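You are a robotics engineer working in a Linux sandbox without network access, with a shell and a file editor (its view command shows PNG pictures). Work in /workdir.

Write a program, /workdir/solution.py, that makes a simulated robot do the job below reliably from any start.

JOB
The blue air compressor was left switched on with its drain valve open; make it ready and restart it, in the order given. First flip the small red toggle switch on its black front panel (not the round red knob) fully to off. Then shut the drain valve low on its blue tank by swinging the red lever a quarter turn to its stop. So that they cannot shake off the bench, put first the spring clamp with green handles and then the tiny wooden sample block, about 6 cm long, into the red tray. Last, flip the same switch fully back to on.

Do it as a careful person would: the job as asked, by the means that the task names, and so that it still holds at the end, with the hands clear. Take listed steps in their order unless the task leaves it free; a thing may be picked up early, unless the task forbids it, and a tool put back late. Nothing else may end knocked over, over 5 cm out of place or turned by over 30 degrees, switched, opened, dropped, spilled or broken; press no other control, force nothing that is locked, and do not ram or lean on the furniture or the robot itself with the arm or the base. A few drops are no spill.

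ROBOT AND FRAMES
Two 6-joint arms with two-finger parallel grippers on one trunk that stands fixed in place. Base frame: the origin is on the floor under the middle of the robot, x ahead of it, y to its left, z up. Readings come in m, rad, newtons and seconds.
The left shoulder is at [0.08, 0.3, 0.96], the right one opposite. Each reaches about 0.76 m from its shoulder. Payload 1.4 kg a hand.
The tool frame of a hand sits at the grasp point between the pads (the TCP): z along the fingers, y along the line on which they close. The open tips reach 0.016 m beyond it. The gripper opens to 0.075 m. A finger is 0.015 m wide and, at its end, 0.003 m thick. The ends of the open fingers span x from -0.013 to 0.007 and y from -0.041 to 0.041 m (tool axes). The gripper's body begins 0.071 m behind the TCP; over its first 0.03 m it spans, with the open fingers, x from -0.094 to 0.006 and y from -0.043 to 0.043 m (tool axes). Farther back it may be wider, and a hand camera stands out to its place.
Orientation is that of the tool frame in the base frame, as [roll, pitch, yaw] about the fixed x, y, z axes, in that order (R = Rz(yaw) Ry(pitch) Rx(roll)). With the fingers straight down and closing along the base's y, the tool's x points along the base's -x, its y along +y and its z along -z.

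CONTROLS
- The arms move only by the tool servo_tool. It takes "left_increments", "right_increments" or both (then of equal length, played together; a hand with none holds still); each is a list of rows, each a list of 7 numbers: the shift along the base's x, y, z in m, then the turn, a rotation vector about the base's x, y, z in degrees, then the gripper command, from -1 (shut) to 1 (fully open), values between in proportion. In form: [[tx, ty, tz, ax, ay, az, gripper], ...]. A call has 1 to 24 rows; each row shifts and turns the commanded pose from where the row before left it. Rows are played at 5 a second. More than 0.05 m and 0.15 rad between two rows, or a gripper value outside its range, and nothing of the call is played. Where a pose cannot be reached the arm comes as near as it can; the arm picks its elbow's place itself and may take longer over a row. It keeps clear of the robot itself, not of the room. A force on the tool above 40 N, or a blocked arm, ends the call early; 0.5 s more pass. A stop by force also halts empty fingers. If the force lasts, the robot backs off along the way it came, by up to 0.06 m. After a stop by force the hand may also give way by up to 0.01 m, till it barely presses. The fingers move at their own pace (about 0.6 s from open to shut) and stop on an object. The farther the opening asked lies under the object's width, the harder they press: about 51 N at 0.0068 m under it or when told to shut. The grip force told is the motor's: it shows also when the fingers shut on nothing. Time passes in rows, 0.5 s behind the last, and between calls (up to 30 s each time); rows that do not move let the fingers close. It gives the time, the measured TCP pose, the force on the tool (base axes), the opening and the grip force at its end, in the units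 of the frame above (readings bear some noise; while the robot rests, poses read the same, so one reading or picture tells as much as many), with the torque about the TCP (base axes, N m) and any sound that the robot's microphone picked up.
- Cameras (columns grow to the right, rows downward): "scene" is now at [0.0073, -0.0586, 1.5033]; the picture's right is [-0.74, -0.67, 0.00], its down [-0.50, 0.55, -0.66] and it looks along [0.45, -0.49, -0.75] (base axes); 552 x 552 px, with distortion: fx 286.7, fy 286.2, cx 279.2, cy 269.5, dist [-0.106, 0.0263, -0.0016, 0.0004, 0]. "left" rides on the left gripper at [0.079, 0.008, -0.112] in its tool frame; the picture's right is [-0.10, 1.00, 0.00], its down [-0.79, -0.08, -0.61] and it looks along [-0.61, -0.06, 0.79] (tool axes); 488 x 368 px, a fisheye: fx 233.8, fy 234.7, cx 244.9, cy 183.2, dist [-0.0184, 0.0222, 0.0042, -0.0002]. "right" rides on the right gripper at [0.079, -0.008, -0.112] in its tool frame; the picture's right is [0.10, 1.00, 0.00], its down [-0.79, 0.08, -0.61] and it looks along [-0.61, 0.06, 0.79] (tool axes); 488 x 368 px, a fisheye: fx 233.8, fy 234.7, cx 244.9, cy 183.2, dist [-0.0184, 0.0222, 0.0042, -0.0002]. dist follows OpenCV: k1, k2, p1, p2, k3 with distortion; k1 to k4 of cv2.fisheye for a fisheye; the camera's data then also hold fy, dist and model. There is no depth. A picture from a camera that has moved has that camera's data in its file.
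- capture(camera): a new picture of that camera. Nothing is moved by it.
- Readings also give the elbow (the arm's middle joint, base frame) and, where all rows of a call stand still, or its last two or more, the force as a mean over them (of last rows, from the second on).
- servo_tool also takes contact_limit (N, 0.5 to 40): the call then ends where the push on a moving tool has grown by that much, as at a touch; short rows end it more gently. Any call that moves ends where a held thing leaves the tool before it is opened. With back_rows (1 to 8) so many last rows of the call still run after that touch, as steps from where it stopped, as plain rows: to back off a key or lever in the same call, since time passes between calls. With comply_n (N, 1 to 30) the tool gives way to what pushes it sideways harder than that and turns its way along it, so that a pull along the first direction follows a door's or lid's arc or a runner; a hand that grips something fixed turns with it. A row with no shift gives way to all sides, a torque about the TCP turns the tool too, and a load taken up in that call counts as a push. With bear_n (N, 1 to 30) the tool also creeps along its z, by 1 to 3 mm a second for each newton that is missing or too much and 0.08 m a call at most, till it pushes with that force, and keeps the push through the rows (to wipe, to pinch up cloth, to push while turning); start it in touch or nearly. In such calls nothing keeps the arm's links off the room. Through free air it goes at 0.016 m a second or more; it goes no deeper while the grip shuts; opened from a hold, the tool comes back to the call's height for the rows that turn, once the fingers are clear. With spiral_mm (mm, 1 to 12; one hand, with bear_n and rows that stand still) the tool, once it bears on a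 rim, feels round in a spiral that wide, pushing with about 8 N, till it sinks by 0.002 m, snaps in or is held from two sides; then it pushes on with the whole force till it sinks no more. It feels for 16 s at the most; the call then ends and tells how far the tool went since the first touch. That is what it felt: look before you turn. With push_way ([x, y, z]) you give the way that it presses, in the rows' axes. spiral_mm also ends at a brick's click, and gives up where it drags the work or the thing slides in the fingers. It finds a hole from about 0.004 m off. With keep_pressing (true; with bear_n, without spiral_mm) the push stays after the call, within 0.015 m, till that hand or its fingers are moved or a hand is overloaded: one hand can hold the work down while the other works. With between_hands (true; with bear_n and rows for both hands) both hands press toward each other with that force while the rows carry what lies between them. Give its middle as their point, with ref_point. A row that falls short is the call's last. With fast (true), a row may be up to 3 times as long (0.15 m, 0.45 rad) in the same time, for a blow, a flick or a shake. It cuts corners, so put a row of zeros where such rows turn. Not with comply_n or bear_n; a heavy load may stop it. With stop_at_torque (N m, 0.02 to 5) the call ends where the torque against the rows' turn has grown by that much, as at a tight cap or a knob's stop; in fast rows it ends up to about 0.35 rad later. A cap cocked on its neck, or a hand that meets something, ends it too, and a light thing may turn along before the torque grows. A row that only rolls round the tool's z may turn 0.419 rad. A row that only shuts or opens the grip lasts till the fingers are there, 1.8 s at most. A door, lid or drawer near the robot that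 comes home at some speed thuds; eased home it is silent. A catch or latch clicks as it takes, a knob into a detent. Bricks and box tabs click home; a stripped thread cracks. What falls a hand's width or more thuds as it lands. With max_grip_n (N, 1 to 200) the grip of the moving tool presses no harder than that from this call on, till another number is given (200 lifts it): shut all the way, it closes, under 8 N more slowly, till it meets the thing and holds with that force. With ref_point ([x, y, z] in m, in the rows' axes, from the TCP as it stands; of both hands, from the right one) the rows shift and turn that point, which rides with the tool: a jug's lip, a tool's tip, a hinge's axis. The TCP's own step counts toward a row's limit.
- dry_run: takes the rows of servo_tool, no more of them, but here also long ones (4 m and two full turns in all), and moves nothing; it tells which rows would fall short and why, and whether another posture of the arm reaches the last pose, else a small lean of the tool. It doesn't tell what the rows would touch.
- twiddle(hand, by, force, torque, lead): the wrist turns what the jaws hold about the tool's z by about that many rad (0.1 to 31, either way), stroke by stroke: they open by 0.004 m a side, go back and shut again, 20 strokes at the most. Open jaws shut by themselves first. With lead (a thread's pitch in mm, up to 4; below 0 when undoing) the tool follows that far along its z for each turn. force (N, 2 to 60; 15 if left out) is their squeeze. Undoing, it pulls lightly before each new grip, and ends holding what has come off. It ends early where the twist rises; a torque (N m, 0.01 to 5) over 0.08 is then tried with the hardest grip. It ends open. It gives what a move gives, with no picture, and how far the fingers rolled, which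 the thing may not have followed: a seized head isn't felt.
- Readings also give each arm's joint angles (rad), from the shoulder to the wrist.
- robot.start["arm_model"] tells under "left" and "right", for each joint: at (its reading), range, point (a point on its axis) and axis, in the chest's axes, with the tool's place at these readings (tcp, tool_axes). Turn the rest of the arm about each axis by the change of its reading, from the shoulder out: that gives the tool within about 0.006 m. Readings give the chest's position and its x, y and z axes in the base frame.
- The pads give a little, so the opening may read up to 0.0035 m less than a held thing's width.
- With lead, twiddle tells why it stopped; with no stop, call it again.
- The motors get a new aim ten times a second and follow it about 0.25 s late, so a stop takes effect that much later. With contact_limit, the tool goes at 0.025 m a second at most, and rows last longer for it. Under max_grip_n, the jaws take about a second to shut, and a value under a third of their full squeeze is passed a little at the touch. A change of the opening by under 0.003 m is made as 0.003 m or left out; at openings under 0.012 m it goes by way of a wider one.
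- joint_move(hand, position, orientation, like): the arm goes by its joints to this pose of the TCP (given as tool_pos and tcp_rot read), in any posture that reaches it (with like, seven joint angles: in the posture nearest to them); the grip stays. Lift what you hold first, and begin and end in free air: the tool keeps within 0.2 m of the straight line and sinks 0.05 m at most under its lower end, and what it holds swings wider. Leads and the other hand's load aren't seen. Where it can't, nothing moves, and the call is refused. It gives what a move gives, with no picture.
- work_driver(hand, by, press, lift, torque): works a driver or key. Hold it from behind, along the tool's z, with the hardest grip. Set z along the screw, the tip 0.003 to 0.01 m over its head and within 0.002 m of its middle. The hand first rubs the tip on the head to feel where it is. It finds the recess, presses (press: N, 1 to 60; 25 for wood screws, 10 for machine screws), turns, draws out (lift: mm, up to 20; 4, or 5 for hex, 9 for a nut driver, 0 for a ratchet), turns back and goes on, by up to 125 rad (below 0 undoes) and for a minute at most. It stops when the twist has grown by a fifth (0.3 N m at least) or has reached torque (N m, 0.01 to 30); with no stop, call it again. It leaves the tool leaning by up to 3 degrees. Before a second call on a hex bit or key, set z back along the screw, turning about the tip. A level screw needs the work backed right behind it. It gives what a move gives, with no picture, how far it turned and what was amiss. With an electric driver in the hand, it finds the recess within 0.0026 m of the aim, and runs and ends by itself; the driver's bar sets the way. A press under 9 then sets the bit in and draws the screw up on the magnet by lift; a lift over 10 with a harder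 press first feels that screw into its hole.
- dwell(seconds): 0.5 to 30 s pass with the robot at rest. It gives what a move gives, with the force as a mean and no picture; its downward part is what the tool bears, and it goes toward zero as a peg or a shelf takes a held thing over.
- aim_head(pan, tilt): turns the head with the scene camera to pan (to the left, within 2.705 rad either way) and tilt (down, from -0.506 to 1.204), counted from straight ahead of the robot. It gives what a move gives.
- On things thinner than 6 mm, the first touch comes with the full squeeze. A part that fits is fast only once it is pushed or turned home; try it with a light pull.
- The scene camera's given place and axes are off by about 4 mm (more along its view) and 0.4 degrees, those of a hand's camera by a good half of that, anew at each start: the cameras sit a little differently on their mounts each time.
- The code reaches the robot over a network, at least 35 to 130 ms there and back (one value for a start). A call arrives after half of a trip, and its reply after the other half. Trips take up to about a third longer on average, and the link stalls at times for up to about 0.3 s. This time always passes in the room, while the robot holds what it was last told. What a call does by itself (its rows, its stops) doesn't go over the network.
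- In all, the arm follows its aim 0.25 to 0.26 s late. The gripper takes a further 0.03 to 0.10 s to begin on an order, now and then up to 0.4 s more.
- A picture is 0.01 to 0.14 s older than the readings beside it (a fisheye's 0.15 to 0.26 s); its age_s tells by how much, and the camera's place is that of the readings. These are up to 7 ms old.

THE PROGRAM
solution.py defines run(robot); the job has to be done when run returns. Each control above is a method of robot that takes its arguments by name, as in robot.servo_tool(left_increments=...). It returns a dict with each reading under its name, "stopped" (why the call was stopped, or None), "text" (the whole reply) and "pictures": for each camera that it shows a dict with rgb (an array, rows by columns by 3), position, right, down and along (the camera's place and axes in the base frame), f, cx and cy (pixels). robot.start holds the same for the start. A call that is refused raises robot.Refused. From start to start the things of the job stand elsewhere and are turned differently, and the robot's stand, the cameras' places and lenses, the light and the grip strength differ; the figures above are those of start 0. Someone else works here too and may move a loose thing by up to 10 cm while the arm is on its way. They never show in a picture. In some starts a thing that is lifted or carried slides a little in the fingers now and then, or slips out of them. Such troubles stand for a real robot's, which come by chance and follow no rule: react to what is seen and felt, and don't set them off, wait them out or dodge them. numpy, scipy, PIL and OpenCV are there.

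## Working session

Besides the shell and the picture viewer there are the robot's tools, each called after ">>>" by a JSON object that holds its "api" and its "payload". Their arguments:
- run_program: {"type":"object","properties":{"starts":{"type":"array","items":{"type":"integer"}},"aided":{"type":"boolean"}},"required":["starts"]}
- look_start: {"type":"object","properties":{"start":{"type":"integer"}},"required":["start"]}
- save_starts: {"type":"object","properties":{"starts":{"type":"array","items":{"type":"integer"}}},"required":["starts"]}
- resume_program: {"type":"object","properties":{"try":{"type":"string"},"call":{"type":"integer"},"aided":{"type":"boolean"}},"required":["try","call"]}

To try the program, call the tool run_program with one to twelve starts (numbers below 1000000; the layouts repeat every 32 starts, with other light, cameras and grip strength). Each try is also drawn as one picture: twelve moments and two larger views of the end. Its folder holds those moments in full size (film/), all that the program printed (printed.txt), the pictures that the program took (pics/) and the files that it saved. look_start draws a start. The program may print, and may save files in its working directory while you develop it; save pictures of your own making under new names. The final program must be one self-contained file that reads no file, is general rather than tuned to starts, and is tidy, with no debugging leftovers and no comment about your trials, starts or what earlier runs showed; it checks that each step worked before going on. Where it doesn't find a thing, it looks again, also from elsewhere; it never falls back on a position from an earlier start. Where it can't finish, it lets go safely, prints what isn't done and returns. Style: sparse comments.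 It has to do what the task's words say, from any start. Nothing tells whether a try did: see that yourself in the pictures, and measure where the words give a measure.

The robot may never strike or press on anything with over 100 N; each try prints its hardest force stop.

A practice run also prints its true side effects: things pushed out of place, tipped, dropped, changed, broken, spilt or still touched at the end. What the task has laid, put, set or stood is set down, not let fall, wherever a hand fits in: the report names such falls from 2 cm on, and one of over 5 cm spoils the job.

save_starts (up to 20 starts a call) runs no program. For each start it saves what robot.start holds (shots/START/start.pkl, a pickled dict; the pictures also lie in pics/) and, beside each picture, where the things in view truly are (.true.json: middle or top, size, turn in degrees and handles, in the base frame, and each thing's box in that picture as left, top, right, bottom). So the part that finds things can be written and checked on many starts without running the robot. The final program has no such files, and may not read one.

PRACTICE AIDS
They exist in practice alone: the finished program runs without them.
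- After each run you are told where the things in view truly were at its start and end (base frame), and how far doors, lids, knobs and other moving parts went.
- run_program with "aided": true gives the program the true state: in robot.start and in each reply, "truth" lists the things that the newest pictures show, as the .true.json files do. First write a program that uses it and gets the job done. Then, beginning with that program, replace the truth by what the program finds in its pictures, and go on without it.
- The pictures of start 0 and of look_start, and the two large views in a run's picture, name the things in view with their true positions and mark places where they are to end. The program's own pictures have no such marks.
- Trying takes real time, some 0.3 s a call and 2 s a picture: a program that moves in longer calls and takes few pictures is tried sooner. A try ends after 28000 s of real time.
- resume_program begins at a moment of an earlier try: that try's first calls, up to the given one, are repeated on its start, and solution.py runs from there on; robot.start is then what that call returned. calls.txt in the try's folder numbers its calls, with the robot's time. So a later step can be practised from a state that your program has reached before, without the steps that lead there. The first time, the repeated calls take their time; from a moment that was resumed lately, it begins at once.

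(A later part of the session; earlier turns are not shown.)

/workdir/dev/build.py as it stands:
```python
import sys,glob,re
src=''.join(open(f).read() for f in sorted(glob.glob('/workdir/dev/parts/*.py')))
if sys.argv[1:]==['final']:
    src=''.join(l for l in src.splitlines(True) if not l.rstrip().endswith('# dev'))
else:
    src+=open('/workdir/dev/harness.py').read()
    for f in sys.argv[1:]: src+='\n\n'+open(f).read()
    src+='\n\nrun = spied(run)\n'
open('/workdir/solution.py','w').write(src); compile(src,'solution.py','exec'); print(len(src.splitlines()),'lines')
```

```bash
cd /workdir && sed -n 1275,1648p solution.py
```

```text
        twist_limit = min(twist_limit + 0.03 * stalled, 0.2)
        most_lead = max(most_lead - 0.15 * control.snaps, 0.15)
    raise Trouble('the %s did not get to its stop' % control.name)


# Carrying: arm, hold and resting place are chosen together by what they cost in clearance and reach.

RELEASE = 0.014


class Hold(NamedTuple):
    """A hand's pose in the frame of the thing that it takes."""
    p: np.ndarray
    R: np.ndarray
    opening: float

    def at(self, pose, floor=0.0):
        turn = rot(2, pose[..., 2])
        return apply(turn, self.p) + pose * [1, 1, 0] + (BENCH + floor) * UP, turn @ self.R

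    def on(self, form):
        tip = form.tip or (0, 0, 0)
        return Hold(tipping(tip) @ self.p + tip[2] * UP, tipping(tip) @ self.R, self.opening)


class Way(NamedTuple):
    """A way to hold a thing, the fingers leaning about the line on which they close. It is set down with a sideways tilt."""
    arm: Arm
    thing: Thing
    grip: Grip
    heading: float
    lean: float
    tilt: float

    def hold(self, margin=RELEASE, tilt=None):
        opening = min(self.grip.width + margin, 0.074)
        R = rot(2, self.heading) @ rot(0, self.tilt if tilt is None else tilt) @ rot(1, self.lean) @ np.diag([-1.0, 1.0, -1.0])
        p = -R @ [-0.002, 0, 0.008]
        p[2] = -0.007 - (box((-0.01, 0.007), (-opening / 2, opening / 2), TIP[2:]) @ R[2]).min()
        return Hold(p + self.grip.middle, R, opening)

    def fits(self):
        """Whether the hand keeps clear of those parts of the thing that it does not take."""
        def gap(margin, part):
            hold = self.hold(margin, 0.0)
            return clearance(carried(hand_points(hold.opening)[part], hold.p, hold.R), self.thing.shape)
        return gap(0.028, 1) > 0.008 and gap(0.028, 0) > 0.003 and gap(0.004, 0) > -0.002

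    def strain(self, world, hold, poses, floor=0.0, leeway=0.0):
        """How awkward it is to come down on the thing at these poses."""
        q, spare = self.arm.solve(*hold.at(poses, floor))
        cost, fine = np.full(len(q), np.inf), spare > 0.04
        if fine.any():
            column = self.arm.raised(q[fine, None], np.array([0, 0.025, 0.06, HOVER]))
            fingers, rest, height = np.min(self.arm.gaps(column, hold.opening, world.poses, [self.thing.name]), -1)
            fingers, rest = fingers + leeway, rest + leeway
            cost[fine] = np.where((fingers > 0.001) & (rest > 0.005) & (height > 0.012), 0, np.inf)
            cost[fine] += 3 * short(fingers, 0.015) + 3 * short(rest, 0.028) + 8 * short(rest, 0.017)
            cost[fine] += short(height, 0.04) + short(spare[fine], 0.25) + 2 * self.arm.shunned(q[fine])
        return cost

    def joints(self, world, hold, pose, height=0.0):
        return self.arm.raised(self.arm.solve(*hold.at(pose, world.floor(pose)))[0], height)

    def holding(self):
        return self.arm.width > 0.003 and abs(self.arm.width + 0.002 - self.grip.width) < 0.008

    def dislike(self):
        """Upright fingers are best, and a camera low over the bench sees little."""
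        hold = self.hold()
        camera = hold.p + hold.R @ self.arm.camera.p
        return self.grip.dislike + self.lean ** 2 + 3 * abs(self.tilt) + 6 * short(camera[2], 0.09)

    def pick(self, world):
        """The cost and the hold for taking the thing where it lies; after setbacks, less clearance will do."""
        pose, leeway, options = world.poses[self.thing.name], 0.002 * min(world.setbacks, 2), []
        for margin, tilt in itertools.product((0.028, 0.016), [tilt for tilt in self.grip.tilts if tilt * self.tilt >= 0]):
            hold = self.hold(margin, tilt).on(world.forms[self.thing.name])
            away = np.abs(self.joints(world, hold, pose, HOVER) - self.arm.q).max()
            cost = 3 * abs(tilt) + self.dislike() + 2 * short(hold.opening - self.grip.width, 0.028) + 0.25 * min(away, 0.8)
            options.append((cost + self.strain(world, hold, pose[None], world.floor(pose), leeway)[0], hold))
        return min(options, key=lambda option: option[0])

    def landings(self, world, poses, costs):
        """The most promising of these resting places, no two nearly the same, with their full costs."""
        hold = self.hold()
        p, R = hold.at(poses)
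        spare = self.arm.solve(p, R)[1]
        fine = np.flatnonzero((spare > 0.04) & np.isfinite(costs))
        gap = distance(carried(np.vstack(hand_points(hold.opening))[::3], p[fine], R[fine]), world.poses,
                       [self.thing.name, 'compressor']).min(1)
        guess = (costs + short(spare, 0.25))[fine] + 4 * short(gap, 0.02)
        order = fine[distinct(poses[fine], np.where(gap > 0, guess, np.inf), 60)]
        return poses[order], costs[order] + self.strain(world, hold, poses[order])


def distinct(poses, costs, count):
    """Indices of the cheapest poses, of those that are nearly the same only one."""
    order = np.argsort(costs)[:np.isfinite(costs).sum()]
    first = np.unique(np.round(poses[order] / [0.02, 0.02, 0.6]), axis=0, return_index=True)[1]
    return order[np.sort(first)[:count]]


def ways(world, thing):
    options = [Way(arm, thing, grip, grip.heading + flip, lean * DEG, 0.0)
               for arm, grip, flip, lean in itertools.product(world.arms, thing.grips, (0, np.pi), range(-48, 49, 8))]
    return [way._replace(tilt=tilt) for way in options if way.fits() for tilt in (way.grip.tilts if thing is CLAMP else [0.0])]


def footprints(world, thing, places, step):
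    """Poses of a thing at these places, how far each is from other things, and the points that it covers."""
    tray = world.poses['tray']
    poses = np.array([(*place, tray[2] + yaw) for place in places for yaw in np.arange(0, 2 * np.pi, step)])
    corners = np.unique(np.vstack([np.vstack([c, (c + c.mean(0)) / 2]) for _, c in thing.shape]) * [1, 1, 0], axis=0)
    points = carried(corners + (BENCH + 0.01) * UP, poses * [1, 1, 0], rot(2, poses[:, 2]))
    return poses, distance(points, world.poses, [thing.name]).min(1), points


def tightness(gap):
    return 8 * short(gap, 0.022) + 10 * short(gap, 0.012)


def tray_places(world, thing):
    tray = world.poses['tray']
    poses, gap, points = footprints(world, thing, grid(0.1, 0.0075) @ rot(2, tray[2])[:2, :2].T + tray[:2], 15 * DEG)
    keep = world.in_tray(points).all(1) & (gap > 0.003)
    poses, costs = poses[keep], tightness(gap[keep])
    if thing.name == 'clamp':  # it has to leave room for the block
        following = world.forms.get('block', FORMS['block'][0])
        free, wanted, worth = tray_places(world, following), [], []
        for way in ways(world, following._replace(grips=following.grips[:2])):
            places, prices = way.landings(world, *free)
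            wanted.append(places * [1, 1, 0] + np.outer(places[:, 2] % np.pi, UP))
            worth.append(prices + (min(way.pick(world)[0], 2.5) if 'block' in world.poses else 0))
        wanted, worth = np.vstack(wanted), np.concatenate(worth)
        best = distinct(wanted, worth, 400)
        points = carried(lattice(following.shape[0][1] * [1, 1, 0.5]) + BENCH * UP, wanted[best] * [1, 1, 0], rot(2, wanted[best, 2]))
        costs += [np.min(worth[best] + tightness(distance(points, {'clamp': pose}).min(1)), initial=15) for pose in poses]
    return poses, costs


def plan_carry(world, name, may_relay):
    """The way to hold a thing, and a place on the bench if it first has to be put nearer."""
    thing = world.forms[name].level()
    free, options = tray_places(world, thing), ways(world, thing)
    taking = np.array([way.pick(world)[0] for way in options])
    laying = np.array([way.landings(world, *free)[1].min(initial=np.inf) for way in options])
    if laying.min() == np.inf and name == 'block' and 'clamp' in world.poses:
        return plan_carry(world, 'clamp', False)  # to make room
    k = (taking + laying).argmin()
    best = taking[k] + laying[k], k, None
    if may_relay and best[0] > laying.min() + 3:
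        area = placed(box(np.arange(-0.36, -0.17, 0.02), np.arange(-0.17, 0.08, 0.024), (0,)), world.poses['compressor'])
        poses, gap, points = footprints(world, thing, area[:, :2], 20 * DEG)
        gap = np.minimum(gap, world.from_edge(points).min(1) - 0.01)
        keep = (gap > 0.025) & ~world.in_tray(points).any(1)
        poses = poses[keep]
        rest = laying + [way.dislike() for way in options]
        onward = np.min([options[j].strain(world, options[j].hold(0.028, 0.0), poses) + rest[j]
                         for j in rest.argsort()[:12]], 0) + short(gap[keep], 0.05) + 2
        for k in taking.argsort()[:12]:
            places, costs = options[k].landings(world, poses, onward)
            if taking[k] + costs.min(initial=np.inf) < best[0]:
                best = taking[k] + costs.min(), k, places[costs.argmin()]
    cost, k, relay = best
    if cost == np.inf:
        world.confirm(name)
        raise Trouble('the %s is out of reach' % name)
    return options[k], relay


def differs(a, b):
    return np.hypot(*(a - b)[:2]) > 0.015 or abs(wrap(a[2] - b[2])) > 0.15


def take(world, way):
    """Comes down on a thing, looking at it from two heights, and lifts it. False if it has to be planned anew."""
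    arm, name = way.arm, way.thing.name
    world.employ(arm)
    limit, near, misses = way.pick(world)[0] + 1.5 + world.setbacks, False, 0
    for _ in range(7):
        (cost, hold), form, before = way.pick(world), world.forms[name], world.poses[name]
        if cost > limit or form.level() is not way.thing:
            return False
        arm.set_grip(hold.opening)
        if near:
            arm.travel(way.joints(world, hold, before, 0.04), world.poses, within=0.004)
        else:
            arm.travel(arm.vantage(way.joints(world, hold, before), at_pose(form.shape, before), world.poses), world.poses)
        seen = world.look_down(arm, world.looks_of(name), before)
        if not seen and not near:
            world.confirm(name)
            return False
        misses, same = misses + (not seen), not differs(before, world.poses[name])
        if near and same and (seen or misses > 1):
            break
        near = seen and same
    else:
        return False
    (cost, hold), form = way.pick(world), world.forms[name]
    if cost > limit or form.level() is not way.thing:
        return False
    pose = world.poses.pop(name)
    world.handled.add(name)
    world.laid.discard(name)
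    arm.set_grip(hold.opening)
    above, spare = arm.solve(*hold.at(pose, world.floor(pose) + 0.025))
    arm.go(above if spare > 0.06 else way.joints(world, hold, pose, 0.025), within=0.002)
    if descend(arm, way.joints(world, hold, pose), 0.012):
        arm.go(way.joints(world, hold, pose), step=0.012, within=0.002)
        arm.play([arm.read])
        arm.open_to(0.0, max_grip_n=200)
    if not way.holding():
        arm.open_to(hold.opening)
        arm.go(arm.raised(arm.q, HOVER))
        raise Trouble('the fingers missed the %s' % name)
    arm.load, arm.origin = [(corners - hold.p) @ hold.R for _, corners in form.shape], arm.q
    arm.go(arm.raised(arm.q, HOVER), step=0.02)
    if not way.holding():
        raise Trouble('the %s slipped' % name)
    return True


def descend(arm, q, slack):
    """Lowers a hand gently. False if it comes to rest on something on the way."""
    return arm.go(q, step=0.015) and arm.pose()[0][2] < arm.chain.fk(q)[0][2] + slack


def berth(world, way, like=None):
    """The best pose in the tray for the held thing: of equal ones that most like a former choice, and none that failed."""
    poses, costs = way.landings(world, *tray_places(world, way.thing))
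    if costs.min(initial=np.inf) == np.inf:
        raise Trouble('no room for the %s in the tray' % way.thing.name)

    def apart(pose):
        return np.linalg.norm((poses - pose)[:, :2], axis=1) + 0.1 * np.abs(wrap(poses[:, 2] - pose[2]))
    costs += sum(5 * short(apart(pose), 0.05) for pose in world.failed[way.thing.name])
    costs += 0 if like is None else 3 * apart(like)
    return poses[costs.argmin()]


def approach(world, way):
    """Brings the held thing over the tray, and settles on a pose there by a look from the hand."""
    arm, pose = way.arm, berth(world, way)
    for _ in range(3):
        tray, before = world.poses['tray'], pose
        arm.travel(arm.vantage(way.joints(world, way.hold(), pose), at_pose(TRAY.shape, tray), world.poses), world.poses)
        seen = world.look_down(arm, [TRAY], tray)
        if not seen and not world.spot(world.overview(tray[:2]), [TRAY], 0.6):
            raise Trouble('the tray is not where it was')
        if way.thing.name == 'block' and 'clamp' in world.poses:
            world.look_down(arm, [world.forms['clamp']], world.poses['clamp'], 0.03)
        pose = berth(world, way, pose)
        if seen and not differs(tray, world.poses['tray']) and abs(wrap(pose[2] - before[2])) < 0.6:
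            break
    return pose


def lay(world, way, relay):
    """Sets the held thing down in the tray or at the relay place, and looks where it has come to lie."""
    arm, hold, name = way.arm, way.hold(), way.thing.name
    pose = approach(world, way) if relay is None else relay
    arm.travel(way.joints(world, hold, pose, 0.08), world.poses, within=0.003)
    if not way.holding():
        raise Trouble('the %s slipped' % name)
    above, down = (way.joints(world, hold, pose, height) for height in (0.025, -0.005))
    slack = min(0.018 + 0.004 * len(world.failed[name]), 0.03)
    if not (descend(arm, above, slack) and arm.go(above, within=0.003) and descend(arm, down, slack + 0.005)):
        arm.go(arm.raised(arm.q, 0.06), step=0.02)
        world.failed[name].append(pose)
        raise Trouble('the %s did not get down' % name)
    arm.open_to(hold.opening)
    arm.load, down = [], arm.q
    world.laid.add(name)
    world.forms[name] = way.thing
    arm.go(arm.raised(down, 0.08), step=0.02)
    arm.travel(arm.vantage(down, at_pose(way.thing.shape, pose), world.poses), world.poses)
    if not world.look_down(arm, world.looks_of(name), pose):
        world.look_over(name, pose)
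    if world.forms[name].tip:
        world.failed[name].append(pose)


def let_go(world):
    """Whatever still hangs in a hand is set down where it was taken."""
    for arm in world.arms:
        if arm.load and arm.width > 0.003:
            arm.travel(arm.raised(arm.origin, HOVER), world.poses)
            arm.go(arm.raised(arm.origin, 0.025), arm.origin, step=0.015, within=0.003)
            arm.open_to(min(arm.width + RELEASE, 0.075))
            arm.go(arm.raised(arm.q, HOVER))
        arm.load = []


def locate(world, name):
    """Finds a thing with the head camera, else with the hand cameras from all over the work place."""
    world.employ(None)
    world.poses.pop(name, None)
    for turn in (0.0, 0.35, -0.35):
        world.employ(None)
        view = world.overview(rot(2, turn)[:2, :2] @ world.centre)
        world.get_bearings(view)
        for other in FORMS.keys() - {name}:
            world.spot(view, world.looks_of(other), 0.8)
        if world.spot(view, world.looks_of(name), min(0.62 + 0.06 * len(world.refuted), 0.8), world.refuted):
            if not world.in_tray(world.poses[name]) or world.confirm(name):
                return
    places = list(placed(box((-0.32, -0.16), (0.0, -0.19, 0.19), (0,)), world.poses['compressor']))
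    places.insert(0 if name in world.handled else len(places), world.poses['tray'])
    world.hunch = False
    if not any(world.look_over(name, pose) for pose in [np.r_[place[:2], 0.0] for place in places] + world.refuted):
        world.handled.add(name)
        raise Trouble('the %s was not found' % name)


def stowed(world, name):
    """Whether a thing has been set down in the tray, not fallen into it, and lies there without leaning."""
    if name not in world.poses:
        locate(world, name)
    corners = placed(world.forms[name].corners(), world.poses[name])
    if world.mended[name] > 5:  # it cannot be taken up again, and has to stay as it is
        return world.in_tray(corners.mean(0))
    return name in world.laid and not world.forms[name].tip and world.in_tray(corners, 0.01).all()


def put_in_tray(world, *names):
    """Sees to it that these things lie in the tray, one after the other."""
    world.refuted, relays = [], 0
    locate(world, names[-1])
    for _ in range(14):
        name = next((name for name in names if not stowed(world, name)), None)
        if name is None:
            if names[-1] not in world.laid:
                print('The %s fell into the tray and could not be taken up again' % names[-1])
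            return
        world.mended[name] += world.in_tray(world.poses[name])
        try:
            way, relay = plan_carry(world, name, relays < 2)
            if take(world, way):
                lay(world, way, relay)
                relays, world.setbacks = relays + (relay is not None), 0
                continue
        except Trouble as trouble:
            print('Trying again:', trouble)
        world.setbacks += 1
        let_go(world)
    raise Trouble('the %s did not get into the tray' % names[-1])


def run(robot):
    world = World(robot)
    steps = [('switch off', set_control, SWITCH, -SWITCH_THROW), ('drain valve shut', set_control, VALVE, 0.0),
             ('clamp into the tray', put_in_tray, 'clamp'), ('block into the tray', put_in_tray, 'clamp', 'block'),
             ('switch on', set_control, SWITCH, SWITCH_THROW)]
    world.wake()
    for _ in range(4):
        try:
            let_go(world)
            world.survey()
            while steps:
                label, action, *arguments = steps[0]
                action(world, *arguments)
                print('Done:', label)
                steps.pop(0)
            break
        except (Trouble, robot.Refused, ValueError, LookupError) as trouble:
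            print('Trouble:', trouble)
    try:
        let_go(world)
        world.employ(None)
    except (Trouble, robot.Refused) as trouble:
        print('Trouble:', trouble)
    if steps:
        print('Not done:', ', '.join(step[0] for step in steps))
```

```bash
cd /workdir && cp -r dev/parts dev/parts_v30 && python dev/build.py && cat dev/tr.sh && cat dev/harness.py | head -80
```

```text
1770 lines
#!/bin/bash
# tr.sh run [from to]: short trace
f=$(ls -d /workdir/runs/$1* | head -1)/trace.txt
if [ -n "$2" ]; then awk -F'[][ ]+' -v a=$2 -v b=$3 '$2>=a && $2<=b' $f | grep -v capture | cut -c1-175
else grep -v ' go \|capture\|travel\|twist' $f | sed 's/ \[ *-\?[0-9]*\.\( \+-\?[0-9]*\.\)\{5\}\] dp/ dp/' | cut -c1-150; fi


import pickle, time
np.set_printoptions(precision=3, suppress=True, linewidth=170)
VERBOSE = 1
LIMIT = [460]
STATE = {'truth': {}, 't': 0.0, 'n': 0, 'pic': 0, 'log': []}


def trace(*a, level=1):
    line = '[%3d %5.1f] ' % (STATE['n'], STATE['t']) + ' '.join(str(x) for x in a)
    with open('trace.txt', 'a') as f:
        f.write(line + '\n')
    if level <= VERBOSE - 1:
        print(line)


def true_poses(T):
    o = {}
    if 'tank drain valve' in T:
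        v = T['tank drain valve']; yaw = np.arctan2(-v['axis'][1], -v['axis'][0]); o['compressor'] = np.r_[np.array(v['pivot'][:2]) + rot(2, yaw)[:2, :2] @ [0.005, 0.06], yaw]
    for k, n in (('tray', 'reject tray'), ('block', 'oak sample'), ('timber', 'newel block')):
        if n in T: o[k] = np.r_[T[n]['centre'][:2], T[n]['yaw'] * DEG]
    if 'spring clamp' in T:
        t = T['spring clamp']; y = t['yaw'] * DEG; o['clamp'] = np.r_[np.array(t['centre'][:2]) - rot(2, y)[:2, :2] @ [-0.0129, 0.0218], y]
    return o


def versus(name, pose):
    T = true_poses(STATE['truth'])
    if name not in T or pose is None: return np.round(pose, 3) if pose is not None else ''
    d = pose - T[name]
    return 'off %.0f %.0f %.0f' % (d[0] * 1000, d[1] * 1000, wrap(d[2], 2 * np.pi if name == 'clamp' else np.pi) / DEG)


def now(name):
    return STATE['truth'].get(name, {}).get('now')


def snap(view, shapes, tag):
    im = view.rgb[:, :, ::-1].copy()
    im[view.hidden > 0] = (im[view.hidden > 0] * 0.8 + [30, 0, 30]).astype(np.uint8)
    for sh in shapes:
        o = Outline(view, sh, 3); uv, n = o.drawn(sh, view.project)
        for p in uv[::2]:
            if np.abs(p).max() < 2000: cv2.circle(im, tuple((p * 16).astype(int)), 10, (0, 255, 255), -1, cv2.LINE_AA, 4)
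    cv2.imwrite('fit_%03d_%s.jpg' % (STATE['n'], tag), im, [cv2.IMWRITE_JPEG_QUALITY, 92])


class Spy:
    def __init__(self, robot):
        self._r, self.start, self.Refused = robot, robot.start, robot.Refused
        self._see(robot.start)

    def _see(self, r):
        for t in r.get('truth') or []: STATE['truth'][t['name']] = t
        STATE['t'] = r.get('t', STATE['t'])

    def __getattr__(self, name):
        f = getattr(self._r, name)
        def call(**kw):
            if STATE['n'] > LIMIT[0]: raise SystemExit('dev call limit')
            r = f(**kw); STATE['n'] += 1; self._see(r)
            extra = {k: v for k, v in r.items() if not (k.startswith(('left', 'right', 'chest', 'head')) or k in ('t', 'text', 'truth', 'pictures', 'stopped', 'stops so far'))}
            if extra or r.get('stopped'): trace('   !', name, extra, r.get('stopped'), level=2)
            if name == 'capture': STATE['pic'] = r
            if name == 'dwell': STATE['dwell'] = r
            STATE['log'].append((name, {k: v for k, v in kw.items()}, {k: v for k, v in r.items() if k != 'pictures'}))
            return r
        return call


def spied(run):
    def go(robot):
        try:
            run(Spy(robot))
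        finally:
            pickle.dump(STATE['log'], open('log.pkl', 'wb'))
    return go
```

>>> {"api": "run_program", "payload": {"starts": [198,205,209,217,219,223,222,194], "aided": true}}

```text
start 198: the program ran to its end; ended at 297 s after 184 calls; force stops 0; side effects: none; picture: runs/042_start198/film.png
truly, at the start (base frame, m): compressor switch middle [0.681, 0.08, 1.064], turned to 24.0 degrees (shut -24.0, open 24.0); tank drain valve middle [0.687, 0.11, 0.951], turned to 90.0 degrees (shut 0.0, open 90.0); spring clamp middle [0.528, 0.253, 0.89], turned -39.0 degrees; reject tray middle [0.508, -0.045, 0.91], turned 90.0 degrees; oak sample middle [0.38, -0.048, 0.889], turned 57.0 degrees; newel block middle [0.48, 0.4, 0.924], turned -10.0 degrees; spring clamp handle middle [0.51, 0.217, 0.89], turned to -0.0 degrees (shut 0.0, open 38.0); niche back middle [0.38, -0.65, 0.886], turned -93.0 degrees; nailer trigger middle [0.444, -0.315, 0.906], slid to -0.0 (shut 0.0, open 0.006); brad nailer middle [0.487, -0.295, 0.906], turned 90.0 degrees; nailer safety nose middle [0.39, -0.192, 0.906], slid to -0.0 (shut 0.0, open 0.006); safety valve ring middle [0.675, 0.27, 1.058], slid to -0.0 (shut 0.0, open 0.008); hinges drawer middle [0.514, 0.493, 0.761], slid to 0.0 (shut 0.0, open 0.328); nailer magazine middle [0.51, -0.201, 0.904], slid to 0.0 (shut 0.0, open 0.11); air regulator knob middle [0.685, 0.17, 1.058], turned to 45.0 degrees (shut -90.0, open 90.0); vise screw middle [0.201, 0.668, 0.888], turned to 3547.5 degrees (shut 0.0, open 7200.0)
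truly, at the end (base frame, m): compressor switch middle [0.681, 0.08, 1.064], turned to 24.0 degrees (shut -24.0, open 24.0); tank drain valve middle [0.688, 0.09, 0.931], turned to -0.0 degrees (shut 0.0, open 90.0); spring clamp middle [0.558, -0.03, 0.894], turned -76.0 degrees; reject tray middle [0.508, -0.045, 0.91], turned 90.0 degrees; oak sample middle [0.482, -0.1, 0.893], turned 1.0 degrees; vise jaw middle [0.27, 0.7, 0.955], slid to 0.0493 (shut 0.0, open 0.1); brad nailer middle [0.487, -0.295, 0.906], turned 90.0 degrees; nailer trigger middle [0.444, -0.315, 0.906], slid to -0.0 (shut 0.0, open 0.006); vise screw middle [0.201, 0.668, 0.888], turned to 3547.5 degrees (shut 0.0, open 7200.0); nailer safety nose middle [0.39, -0.192, 0.906], slid to -0.0 (shut 0.0, open 0.006); newel block middle [0.48, 0.4, 0.924], turned -10.0 degrees; niche back middle [0.38, -0.65, 0.886], turned -93.0 degrees; nailer magazine middle [0.51, -0.201, 0.904], slid to 0.0 (shut 0.0, open 0.11); staple gun lever middle [0.581, -0.704, 1.004], turned to -0.0 degrees (shut 0.0, open 24.0); nailer magazine catch middle [0.575, -0.186, 0.906], turned to -0.0 degrees (shut 0.0, open 14.0); staple gun middle [0.58, -0.708, 0.927], turned -100.0 degrees
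truly, parts that move: compressor switch turns from -24 (shut) to 24 (open) degrees: 24 at the start, -24 to 24 on the way, 24 at the end; tank drain valve turns from 0 (shut) to 90 (open) degrees: 90 at the start, -0 to 90 on the way, -0 at the end; spring clamp handle turns from 0 (shut) to 38 (open) degrees: -0 at the start, -0 to -0 on the way, -0 at the end; nailer trigger slides from 0 (shut) to 6 (open) mm: -0 at the start, -0 to -0 on the way, -0 at the end; nailer safety nose slides from 0 (shut) to 6 (open) mm: -0 at the start, -0 to -0 on the way, -0 at the end; safety valve ring slides from 0 (shut) to 8 (open) mm: -0 at the start, -0 to -0 on the way, -0 at the end; hinges drawer slides from 0 (shut) to 328 (open) mm: 0 at the start, 0 to 0 on the way, 0 at the end; nailer magazine slides from 0 (shut) to 110 (open) mm: 0 at the start, 0 to 0 on the way, 0 at the end
Done: switch off
Done: drain valve shut
Done: clamp into the tray
Done: block into the tray
Done: switch on

start 205: the program ran to its end; ended at 332 s after 193 calls; force stops 0; side effects: none; picture: runs/042_start205/film.png
truly, at the start (base frame, m): compressor switch middle [0.731, -0.07, 1.064], turned to 24.0 degrees (shut -24.0, open 24.0); tank drain valve middle [0.737, -0.04, 0.951], turned to 90.0 degrees (shut 0.0, open 90.0); spring clamp middle [0.39, 0.114, 0.89], turned 62.0 degrees; reject tray middle [0.558, -0.195, 0.91], turned 90.0 degrees; oak sample middle [0.434, -0.184, 0.889], turned 71.0 degrees; vise screw middle [0.251, 0.518, 0.888], turned to 3547.5 degrees (shut 0.0, open 7200.0); spring clamp handle middle [0.429, 0.102, 0.89], turned to -0.0 degrees (shut 0.0, open 38.0); newel block middle [0.53, 0.25, 0.924], turned -10.0 degrees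; brad nailer middle [0.537, -0.445, 0.906], turned 90.0 degrees; nailer magazine middle [0.56, -0.351, 0.904], slid to 0.0 (shut 0.0, open 0.11); vise jaw middle [0.32, 0.55, 0.955], slid to 0.0493 (shut 0.0, open 0.1); pulls drawer middle [0.564, -0.273, 0.761], slid to 0.0 (shut 0.0, open 0.328); hinges drawer middle [0.564, 0.343, 0.761], slid to 0.0 (shut 0.0, open 0.328)
truly, at the end (base frame, m): compressor switch middle [0.731, -0.07, 1.064], turned to 24.0 degrees (shut -24.0, open 24.0); tank drain valve middle [0.737, -0.059, 0.931], turned to -0.0 degrees (shut 0.0, open 90.0); spring clamp middle [0.562, -0.193, 0.894], turned 76.0 degrees; reject tray middle [0.559, -0.194, 0.91], turned 90.0 degrees; oak sample middle [0.539, -0.133, 0.893], turned 90.0 degrees; vise jaw middle [0.32, 0.55, 0.955], slid to 0.0493 (shut 0.0, open 0.1); vise screw middle [0.251, 0.518, 0.888], turned to 3547.5 degrees (shut 0.0, open 7200.0); nailer trigger middle [0.494, -0.465, 0.906], slid to -0.0 (shut 0.0, open 0.006); brad nailer middle [0.537, -0.445, 0.906], turned 90.0 degrees; nailer safety nose middle [0.44, -0.342, 0.906], slid to -0.0 (shut 0.0, open 0.006); nailer magazine middle [0.56, -0.351, 0.904], slid to 0.0 (shut 0.0, open 0.11); niche back middle [0.43, -0.8, 0.886], turned -93.0 degrees; nailer magazine catch middle [0.625, -0.336, 0.906], turned to -0.0 degrees (shut 0.0, open 14.0)
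truly, parts that move: compressor switch turns from -24 (shut) to 24 (open) degrees: 24 at the start, -24 to 24 on the way, 24 at the end; tank drain valve turns from 0 (shut) to 90 (open) degrees: 90 at the start, -0 to 90 on the way, -0 at the end; vise screw turns from 0 (shut) to 7200 (open) degrees: 3547.5 at the start, 3547.5 to 3547.5 on the way, 3547.5 at the end; spring clamp handle turns from 0 (shut) to 38 (open) degrees: -0 at the start, -0 to -0 on the way, -0 at the end; nailer magazine slides from 0 (shut) to 110 (open) mm: 0 at the start, 0 to 0 on the way, 0 at the end; vise jaw slides from 0 (shut) to 100 (open) mm: 49.3 at the start, 49.3 to 49.3 on the way, 49.3 at the end; pulls drawer slides from 0 (shut) to 328 (open) mm: 0 at the start, 0 to 0 on the way, 0 at the end; hinges drawer slides from 0 (shut) to 328 (open) mm: 0 at the start, 0 to 0 on the way, 0 at the end
Done: switch off
Done: drain valve shut
Done: clamp into the tray
Done: block into the tray
Done: switch on

start 209: the program ran to its end; ended at 416 s after 223 calls; force stops 0; side effects: none; picture: runs/042_start209/film.png
truly, at the start (base frame, m): tank drain valve middle [0.55, 0.705, 0.951], turned to 90.0 degrees (shut 0.0, open 90.0); spring clamp middle [0.25, 0.494, 0.89], turned -49.0 degrees; reject tray middle [0.532, 0.469, 0.91], turned 135.0 degrees; oak sample middle [0.39, 0.427, 0.889], turned -120.0 degrees; spring clamp handle middle [0.226, 0.462, 0.89], turned to -0.0 degrees (shut 0.0, open 38.0); nailer safety nose middle [0.553, 0.282, 0.906], slid to -0.0 (shut 0.0, open 0.006); pulls drawer middle [0.592, 0.418, 0.761], slid to 0.0 (shut 0.0, open 0.328); nailer magazine middle [0.643, 0.36, 0.904], slid to 0.0 (shut 0.0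, open 0.11); nailer trigger middle [0.678, 0.233, 0.906], slid to -0.0 (shut 0.0, open 0.006); brad nailer middle [0.694, 0.277, 0.906], turned 135.0 degrees
truly, at the end (base frame, m): compressor switch middle [0.567, 0.68, 1.064], turned to 24.0 degrees (shut -24.0, open 24.0); tank drain valve middle [0.564, 0.692, 0.931], turned to -0.0 degrees (shut 0.0, open 90.0); spring clamp middle [0.521, 0.428, 0.894], turned 166.0 degrees; reject tray middle [0.532, 0.469, 0.91], turned 135.0 degrees; oak sample middle [0.512, 0.536, 0.893], turned -76.0 degrees; newel block middle [0.198, 0.764, 0.924], turned 35.0 degrees; vise jaw middle [-0.162, 0.828, 0.955], slid to 0.0493 (shut 0.0, open 0.1); vise screw middle [-0.189, 0.756, 0.888], turned to 3547.5 degrees (shut 0.0, open 7200.0); safety valve ring middle [0.428, 0.809, 1.058], slid to -0.0 (shut 0.0, open 0.008)
truly, parts that move: tank drain valve turns from 0 (shut) to 90 (open) degrees: 90 at the start, -0 to 90 on the way, -0 at the end; spring clamp handle turns from 0 (shut) to 38 (open) degrees: -0 at the start, -0 to -0 on the way, -0 at the end; nailer safety nose slides from 0 (shut) to 6 (open) mm: -0 at the start, -0 to -0 on the way, -0 at the end; pulls drawer slides from 0 (shut) to 328 (open) mm: 0 at the start, 0 to 0 on the way, 0 at the end; nailer magazine slides from 0 (shut) to 110 (open) mm: 0 at the start, 0 to 0 on the way, 0 at the end; nailer trigger slides from 0 (shut) to 6 (open) mm: -0 at the start, -0 to -0 on the way, -0 at the end; vise jaw slides from 0 (shut) to 100 (open) mm: 49.3 at the start, 49.3 to 49.3 on the way, 49.3 at the end; vise screw turns from 0 (shut) to 7200 (open) degrees: 3547.5 at the start, 3547.5 to 3547.5 on the way, 3547.5 at the end
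Done: switch off
Done: drain valve shut
Trying again: the clamp slipped
Done: clamp into the tray
Done: block into the tray
Done: switch on

start 217: the program ran to its end; ended at 429 s after 253 calls; force stops 0; side effects: none; picture: runs/042_start217/film.png
truly, at the start (base frame, m): compressor switch middle [0.731, 0.03, 1.064], turned to 24.0 degrees (shut -24.0, open 24.0); tank drain valve middle [0.737, 0.06, 0.951], turned to 90.0 degrees (shut 0.0, open 90.0); spring clamp middle [0.499, 0.142, 0.89], turned -26.0 degrees; reject tray middle [0.558, -0.095, 0.91], turned 90.0 degrees; oak sample middle [0.356, 0.04, 0.889], turned 118.0 degrees; nailer safety nose middle [0.44, -0.242, 0.906], slid to -0.0 (shut 0.0, open 0.006); brad nailer middle [0.537, -0.345, 0.906], turned 90.0 degrees; newel block middle [0.53, 0.35, 0.924], turned -10.0 degrees; nailer magazine middle [0.56, -0.251, 0.904], slid to 0.0 (shut 0.0, open 0.11); spring clamp handle middle [0.489, 0.103, 0.89], turned to -0.0 degrees (shut 0.0, open 38.0); pulls drawer middle [0.564, -0.173, 0.761], slid to 0.0 (shut 0.0, open 0.328); hinges drawer middle [0.564, 0.443, 0.761], slid to 0.0 (shut 0.0, open 0.328); nailer magazine catch middle [0.625, -0.236, 0.906], turned to -0.0 degrees (shut 0.0, open 14.0); niche back middle [0.43, -0.7, 0.886], turned -93.0 degrees
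truly, at the end (base frame, m): compressor switch middle [0.731, 0.03, 1.064], turned to 24.0 degrees (shut -24.0, open 24.0); tank drain valve middle [0.738, 0.041, 0.931], turned to -0.0 degrees (shut 0.0, open 90.0); spring clamp middle [0.607, -0.084, 0.894], turned -90.0 degrees; reject tray middle [0.558, -0.095, 0.91], turned 90.0 degrees; oak sample middle [0.516, -0.131, 0.893], turned 90.0 degrees; vise jaw middle [0.32, 0.65, 0.955], slid to 0.0493 (shut 0.0, open 0.1); nailer trigger middle [0.494, -0.365, 0.906], slid to -0.0 (shut 0.0, open 0.006); brad nailer middle [0.537, -0.345, 0.906], turned 90.0 degrees; vise screw middle [0.251, 0.618, 0.888], turned to 3547.5 degrees (shut 0.0, open 7200.0); nailer safety nose middle [0.44, -0.242, 0.906], slid to -0.0 (shut 0.0, open 0.006); niche back middle [0.43, -0.7, 0.886], turned -93.0 degrees; newel block middle [0.53, 0.35, 0.924], turned -10.0 degrees; nailer magazine middle [0.56, -0.251, 0.904], slid to 0.0 (shut 0.0, open 0.11); staple gun lever middle [0.631, -0.754, 1.004], turned to -0.0 degrees (shut 0.0, open 24.0); nailer magazine catch middle [0.625, -0.236, 0.906], turned to -0.0 degrees (shut 0.0, open 14.0)
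truly, parts that move: compressor switch turns from -24 (shut) to 24 (open) degrees: 24 at the start, -24 to 24 on the way, 24 at the end; tank drain valve turns from 0 (shut) to 90 (open) degrees: 90 at the start, -0 to 90 on the way, -0 at the end; nailer safety nose slides from 0 (shut) to 6 (open) mm: -0 at the start, -0 to -0 on the way, -0 at the end; nailer magazine slides from 0 (shut) to 110 (open) mm: 0 at the start, 0 to 0 on the way, 0 at the end; spring clamp handle turns from 0 (shut) to 38 (open) degrees: -0 at the start, -0 to -0 on the way, -0 at the end; pulls drawer slides from 0 (shut) to 328 (open) mm: 0 at the start, 0 to 0 on the way, 0 at the end; hinges drawer slides from 0 (shut) to 328 (open) mm: 0 at the start, 0 to 0 on the way, 0 at the end; nailer magazine catch turns from 0 (shut) to 14 (open) degrees: -0 at the start, -0 to -0 on the way, -0 at the end
Done: switch off
Done: drain valve shut
Trying again: the clamp slipped
Trying again: the clamp slipped
Done: clamp into the tray
Done: block into the tray
Done: switch on

start 219: the program ran to its end; ended at 376 s after 204 calls; force stops 0; side effects: none; picture: runs/042_start219/film.png
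truly, at the start (base frame, m): compressor switch middle [0.731, -0.07, 1.064], turned to 24.0 degrees (shut -24.0, open 24.0); tank drain valve middle [0.737, -0.04, 0.951], turned to 90.0 degrees (shut 0.0, open 90.0); spring clamp middle [0.547, 0.1, 0.89], turned 41.0 degrees; reject tray middle [0.558, -0.195, 0.91], turned 90.0 degrees; oak sample middle [0.419, -0.149, 0.889], turned 173.0 degrees; vise screw middle [0.251, 0.518, 0.888], turned to 3547.5 degrees (shut 0.0, open 7200.0); newel block middle [0.53, 0.25, 0.924], turned -10.0 degrees; brad nailer middle [0.537, -0.445, 0.906], turned 90.0 degrees; vise jaw middle [0.32, 0.55, 0.955], slid to 0.0493 (shut 0.0, open 0.1); nailer magazine middle [0.56, -0.351, 0.904], slid to 0.0 (shut 0.0, open 0.11); hinges drawer middle [0.564, 0.343, 0.761], slid to 0.0 (shut 0.0, open 0.328); pulls drawer middle [0.564, -0.273, 0.761], slid to 0.0 (shut 0.0, open 0.328); spring clamp handle middle [0.58, 0.076, 0.89], turned to -0.0 degrees (shut 0.0, open 38.0)
truly, at the end (base frame, m): compressor switch middle [0.731, -0.07, 1.064], turned to 24.0 degrees (shut -24.0, open 24.0); tank drain valve middle [0.738, -0.06, 0.931], turned to -0.0 degrees (shut 0.0, open 90.0); spring clamp middle [0.595, -0.176, 0.894], turned -59.0 degrees; reject tray middle [0.558, -0.195, 0.91], turned 90.0 degrees; oak sample middle [0.528, -0.255, 0.893], turned -180.0 degrees; vise jaw middle [0.32, 0.55, 0.955], slid to 0.0493 (shut 0.0, open 0.1); vise screw middle [0.251, 0.518, 0.888], turned to 3547.5 degrees (shut 0.0, open 7200.0); nailer trigger middle [0.494, -0.465, 0.906], slid to -0.0 (shut 0.0, open 0.006); brad nailer middle [0.537, -0.445, 0.906], turned 90.0 degrees; nailer safety nose middle [0.44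, -0.342, 0.906], slid to -0.0 (shut 0.0, open 0.006); nailer magazine middle [0.56, -0.351, 0.904], slid to 0.0 (shut 0.0, open 0.11); newel block middle [0.53, 0.25, 0.924], turned -10.0 degrees; niche back middle [0.43, -0.8, 0.886], turned -93.0 degrees; nailer magazine catch middle [0.625, -0.336, 0.906], turned to -0.0 degrees (shut 0.0, open 14.0); mixing cup middle [0.42, 0.86, 0.93], turned -90.0 degrees
truly, parts that move: compressor switch turns from -24 (shut) to 24 (open) degrees: 24 at the start, -24 to 24 on the way, 24 at the end; tank drain valve turns from 0 (shut) to 90 (open) degrees: 90 at the start, -0 to 90 on the way, -0 at the end; vise screw turns from 0 (shut) to 7200 (open) degrees: 3547.5 at the start, 3547.5 to 3547.5 on the way, 3547.5 at the end; vise jaw slides from 0 (shut) to 100 (open) mm: 49.3 at the start, 49.3 to 49.3 on the way, 49.3 at the end; nailer magazine slides from 0 (shut) to 110 (open) mm: 0 at the start, 0 to 0 on the way, 0 at the end; hinges drawer slides from 0 (shut) to 328 (open) mm: 0 at the start, 0 to 0 on the way, 0 at the end; pulls drawer slides from 0 (shut) to 328 (open) mm: 0 at the start, 0 to 0 on the way, 0 at the end; spring clamp handle turns from 0 (shut) to 38 (open) degrees: -0 at the start, -0 to -0 on the way, -0 at the end
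Done: switch off
Done: drain valve shut
Done: clamp into the tray
Done: block into the tray
Done: switch on

start 223: the program ran to its end; ended at 362 s after 203 calls; force stops 0; side effects: none; picture: runs/042_start223/film.png
truly, at the start (base frame, m): compressor switch middle [0.731, -0.02, 1.064], turned to 24.0 degrees (shut -24.0, open 24.0); tank drain valve middle [0.737, 0.01, 0.951], turned to 90.0 degrees (shut 0.0, open 90.0); spring clamp middle [0.57, 0.161, 0.89], turned -12.0 degrees; reject tray middle [0.558, -0.145, 0.91], turned 90.0 degrees; oak sample middle [0.436, -0.105, 0.889], turned -98.0 degrees; nailer safety nose middle [0.44, -0.292, 0.906], slid to -0.0 (shut 0.0, open 0.006); brad nailer middle [0.537, -0.395, 0.906], turned 90.0 degrees; newel block middle [0.53, 0.3, 0.924], turned -10.0 degrees; nailer magazine middle [0.56, -0.301, 0.904], slid to 0.0 (shut 0.0, open 0.11); pulls drawer middle [0.564, -0.223, 0.761], slid to 0.0 (shut 0.0, open 0.328); hinges drawer middle [0.564, 0.393, 0.761], slid to 0.0 (shut 0.0, open 0.328); nailer magazine catch middle [0.625, -0.286, 0.906], turned to -0.0 degrees (shut 0.0, open 14.0); spring clamp handle middle [0.571, 0.121, 0.89], turned to -0.0 degrees (shut 0.0, open 38.0)
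truly, at the end (base frame, m): compressor switch middle [0.731, -0.02, 1.064], turned to 24.0 degrees (shut -24.0, open 24.0); tank drain valve middle [0.738, -0.01, 0.931], turned to -0.0 degrees (shut 0.0, open 90.0); spring clamp middle [0.568, -0.147, 0.894], turned 75.0 degrees; reject tray middle [0.558, -0.145, 0.91], turned 90.0 degrees; oak sample middle [0.532, -0.099, 0.893], turned -90.0 degrees; vise jaw middle [0.32, 0.6, 0.955], slid to 0.0493 (shut 0.0, open 0.1); nailer trigger middle [0.494, -0.415, 0.906], slid to -0.0 (shut 0.0, open 0.006); brad nailer middle [0.537, -0.395, 0.906], turned 90.0 degrees; vise screw middle [0.251, 0.568, 0.888], turned to 3547.5 degrees (shut 0.0, open 7200.0); nailer safety nose middle [0.44, -0.292, 0.906], slid to -0.0 (shut 0.0, open 0.006); nailer magazine middle [0.56, -0.301, 0.904], slid to 0.0 (shut 0.0, open 0.11); newel block middle [0.53, 0.3, 0.924], turned -10.0 degrees; niche back middle [0.43, -0.75, 0.886], turned -93.0 degrees; nailer magazine catch middle [0.625, -0.286, 0.906], turned to -0.0 degrees (shut 0.0, open 14.0)
truly, parts that move: compressor switch turns from -24 (shut) to 24 (open) degrees: 24 at the start, -24 to 24 on the way, 24 at the end; tank drain valve turns from 0 (shut) to 90 (open) degrees: 90 at the start, -0 to 90 on the way, -0 at the end; nailer safety nose slides from 0 (shut) to 6 (open) mm: -0 at the start, -0 to -0 on the way, -0 at the end; nailer magazine slides from 0 (shut) to 110 (open) mm: 0 at the start, 0 to 0 on the way, 0 at the end; pulls drawer slides from 0 (shut) to 328 (open) mm: 0 at the start, 0 to 0 on the way, 0 at the end; hinges drawer slides from 0 (shut) to 328 (open) mm: 0 at the start, 0 to 0 on the way, 0 at the end; nailer magazine catch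 turns from 0 (shut) to 14 (open) degrees: -0 at the start, -0 to -0 on the way, -0 at the end; spring clamp handle turns from 0 (shut) to 38 (open) degrees: -0 at the start, -0 to -0 on the way, -0 at the end
Done: switch off
Done: drain valve shut
Done: clamp into the tray
Done: block into the tray
Done: switch on

start 222: the program ran to its end; ended at 445 s after 239 calls; force stops 0; side effects: none; picture: runs/042_start222/film.png
truly, at the start (base frame, m): compressor switch middle [0.731, -0.02, 1.064], turned to 24.0 degrees (shut -24.0, open 24.0); tank drain valve middle [0.737, 0.01, 0.951], turned to 90.0 degrees (shut 0.0, open 90.0); spring clamp middle [0.557, 0.177, 0.89], turned -26.0 degrees; reject tray middle [0.545, -0.132, 0.91], turned 98.0 degrees; oak sample middle [0.405, -0.158, 0.889], turned 73.0 degrees; nailer safety nose middle [0.44, -0.292, 0.906], slid to -0.0 (shut 0.0, open 0.006); brad nailer middle [0.537, -0.395, 0.906], turned 90.0 degrees; newel block middle [0.53, 0.3, 0.924], turned -10.0 degrees; nailer magazine middle [0.56, -0.301, 0.904], slid to 0.0 (shut 0.0, open 0.11); vise screw middle [0.251, 0.568, 0.888], turned to 3547.5 degrees (shut 0.0, open 7200.0); spring clamp handle middle [0.547, 0.138, 0.89], turned to -0.0 degrees (shut 0.0, open 38.0); pulls drawer middle [0.564, -0.223, 0.761], slid to 0.0 (shut 0.0, open 0.328); hinges drawer middle [0.564, 0.393, 0.761], slid to 0.0 (shut 0.0, open 0.328); vise jaw middle [0.32, 0.6, 0.955], slid to 0.0493 (shut 0.0, open 0.1); nailer magazine catch middle [0.625, -0.286, 0.906], turned to -0.0 degrees (shut 0.0, open 14.0)
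truly, at the end (base frame, m): compressor switch middle [0.731, -0.02, 1.064], turned to 24.0 degrees (shut -24.0, open 24.0); tank drain valve middle [0.738, -0.009, 0.931], turned to -0.0 degrees (shut 0.0, open 90.0); spring clamp middle [0.591, -0.153, 0.894], turned 84.0 degrees; reject tray middle [0.545, -0.138, 0.91], turned 99.0 degrees; oak sample middle [0.509, -0.1, 0.893], turned 99.0 degrees; vise jaw middle [0.32, 0.6, 0.955], slid to 0.0493 (shut 0.0, open 0.1); nailer trigger middle [0.494, -0.415, 0.906], slid to -0.0 (shut 0.0, open 0.006); brad nailer middle [0.537, -0.395, 0.906], turned 90.0 degrees; vise screw middle [0.251, 0.568, 0.888], turned to 3547.5 degrees (shut 0.0, open 7200.0); nailer safety nose middle [0.44, -0.292, 0.906], slid to -0.0 (shut 0.0, open 0.006); nailer magazine middle [0.56, -0.301, 0.904], slid to 0.0 (shut 0.0, open 0.11); niche back middle [0.43, -0.75, 0.886], turned -93.0 degrees; newel block middle [0.53, 0.3, 0.924], turned -10.0 degrees; nailer magazine catch middle [0.625, -0.286, 0.906], turned to -0.0 degrees (shut 0.0, open 14.0); staple gun lever middle [0.631, -0.804, 1.004], turned to -0.0 degrees (shut 0.0, open 24.0)
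truly, parts that move: compressor switch turns from -24 (shut) to 24 (open) degrees: 24 at the start, -24 to 24 on the way, 24 at the end; tank drain valve turns from 0 (shut) to 90 (open) degrees: 90 at the start, -0 to 90 on the way, -0 at the end; nailer safety nose slides from 0 (shut) to 6 (open) mm: -0 at the start, -0 to -0 on the way, -0 at the end; nailer magazine slides from 0 (shut) to 110 (open) mm: 0 at the start, 0 to 0 on the way, 0 at the end; vise screw turns from 0 (shut) to 7200 (open) degrees: 3547.5 at the start, 3547.5 to 3547.5 on the way, 3547.5 at the end; spring clamp handle turns from 0 (shut) to 38 (open) degrees: -0 at the start, -0 to -0 on the way, -0 at the end; pulls drawer slides from 0 (shut) to 328 (open) mm: 0 at the start, 0 to 0 on the way, 0 at the end; hinges drawer slides from 0 (shut) to 328 (open) mm: 0 at the start, 0 to 0 on the way, 0 at the end
Done: switch off
Done: drain valve shut
Trying again: the clamp slipped
Done: clamp into the tray
Done: block into the tray
Done: switch on

start 194: the program ran to its end; ended at 320 s after 182 calls; force stops 0; side effects: none; picture: runs/042_start194/film.png
truly, at the start (base frame, m): compressor switch middle [0.731, 0.03, 1.064], turned to 24.0 degrees (shut -24.0, open 24.0); tank drain valve middle [0.737, 0.06, 0.951], turned to 90.0 degrees (shut 0.0, open 90.0); spring clamp middle [0.493, 0.161, 0.89], turned -113.0 degrees; reject tray middle [0.558, -0.095, 0.91], turned 90.0 degrees; oak sample middle [0.409, -0.001, 0.889], turned 176.0 degrees; nailer safety nose middle [0.44, -0.242, 0.906], slid to -0.0 (shut 0.0, open 0.006); spring clamp handle middle [0.454, 0.168, 0.89], turned to -0.0 degrees (shut 0.0, open 38.0); nailer trigger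 middle [0.494, -0.365, 0.906], slid to -0.0 (shut 0.0, open 0.006); brad nailer middle [0.537, -0.345, 0.906], turned 90.0 degrees; newel block middle [0.53, 0.35, 0.924], turned -10.0 degrees; nailer magazine middle [0.56, -0.251, 0.904], slid to 0.0 (shut 0.0, open 0.11); pulls drawer middle [0.564, -0.173, 0.761], slid to 0.0 (shut 0.0, open 0.328); hinges drawer middle [0.564, 0.443, 0.761], slid to 0.0 (shut 0.0, open 0.328); nailer magazine catch middle [0.625, -0.236, 0.906], turned to -0.0 degrees (shut 0.0, open 14.0); niche back middle [0.43, -0.7, 0.886], turned -93.0 degrees
truly, at the end (base frame, m): compressor switch middle [0.731, 0.03, 1.064], turned to 24.0 degrees (shut -24.0, open 24.0); tank drain valve middle [0.738, 0.04, 0.931], turned to -0.0 degrees (shut 0.0, open 90.0); spring clamp middle [0.606, -0.086, 0.894], turned -91.0 degrees; reject tray middle [0.558, -0.094, 0.91], turned 90.0 degrees; oak sample middle [0.518, -0.135, 0.893], turned 90.0 degrees; vise jaw middle [0.32, 0.65, 0.955], slid to 0.0493 (shut 0.0, open 0.1); vise screw middle [0.251, 0.618, 0.888], turned to 3547.5 degrees (shut 0.0, open 7200.0); nailer trigger middle [0.494, -0.365, 0.906], slid to -0.0 (shut 0.0, open 0.006); brad nailer middle [0.537, -0.345, 0.906], turned 90.0 degrees; newel block middle [0.53, 0.35, 0.924], turned -10.0 degrees; nailer safety nose middle [0.44, -0.242, 0.906], slid to -0.0 (shut 0.0, open 0.006); niche back middle [0.43, -0.7, 0.886], turned -93.0 degrees; nailer magazine middle [0.56, -0.251, 0.904], slid to 0.0 (shut 0.0, open 0.11); staple gun lever middle [0.631, -0.754, 1.004], turned to -0.0 degrees (shut 0.0, open 24.0)
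truly, parts that move: compressor switch turns from -24 (shut) to 24 (open) degrees: 24 at the start, -24 to 24 on the way, 24 at the end; tank drain valve turns from 0 (shut) to 90 (open) degrees: 90 at the start, -0 to 90 on the way, -0 at the end; nailer safety nose slides from 0 (shut) to 6 (open) mm: -0 at the start, -0 to -0 on the way, -0 at the end; spring clamp handle turns from 0 (shut) to 38 (open) degrees: -0 at the start, -0 to -0 on the way, -0 at the end; nailer trigger slides from 0 (shut) to 6 (open) mm: -0 at the start, -0 to -0 on the way, -0 at the end; nailer magazine slides from 0 (shut) to 110 (open) mm: 0 at the start, 0 to 0 on the way, 0 at the end; pulls drawer slides from 0 (shut) to 328 (open) mm: 0 at the start, 0 to 0 on the way, 0 at the end; hinges drawer slides from 0 (shut) to 328 (open) mm: 0 at the start, 0 to 0 on the way, 0 at the end
Done: switch off
Done: drain valve shut
Done: clamp into the tray
Done: block into the tray
Done: switch on
```

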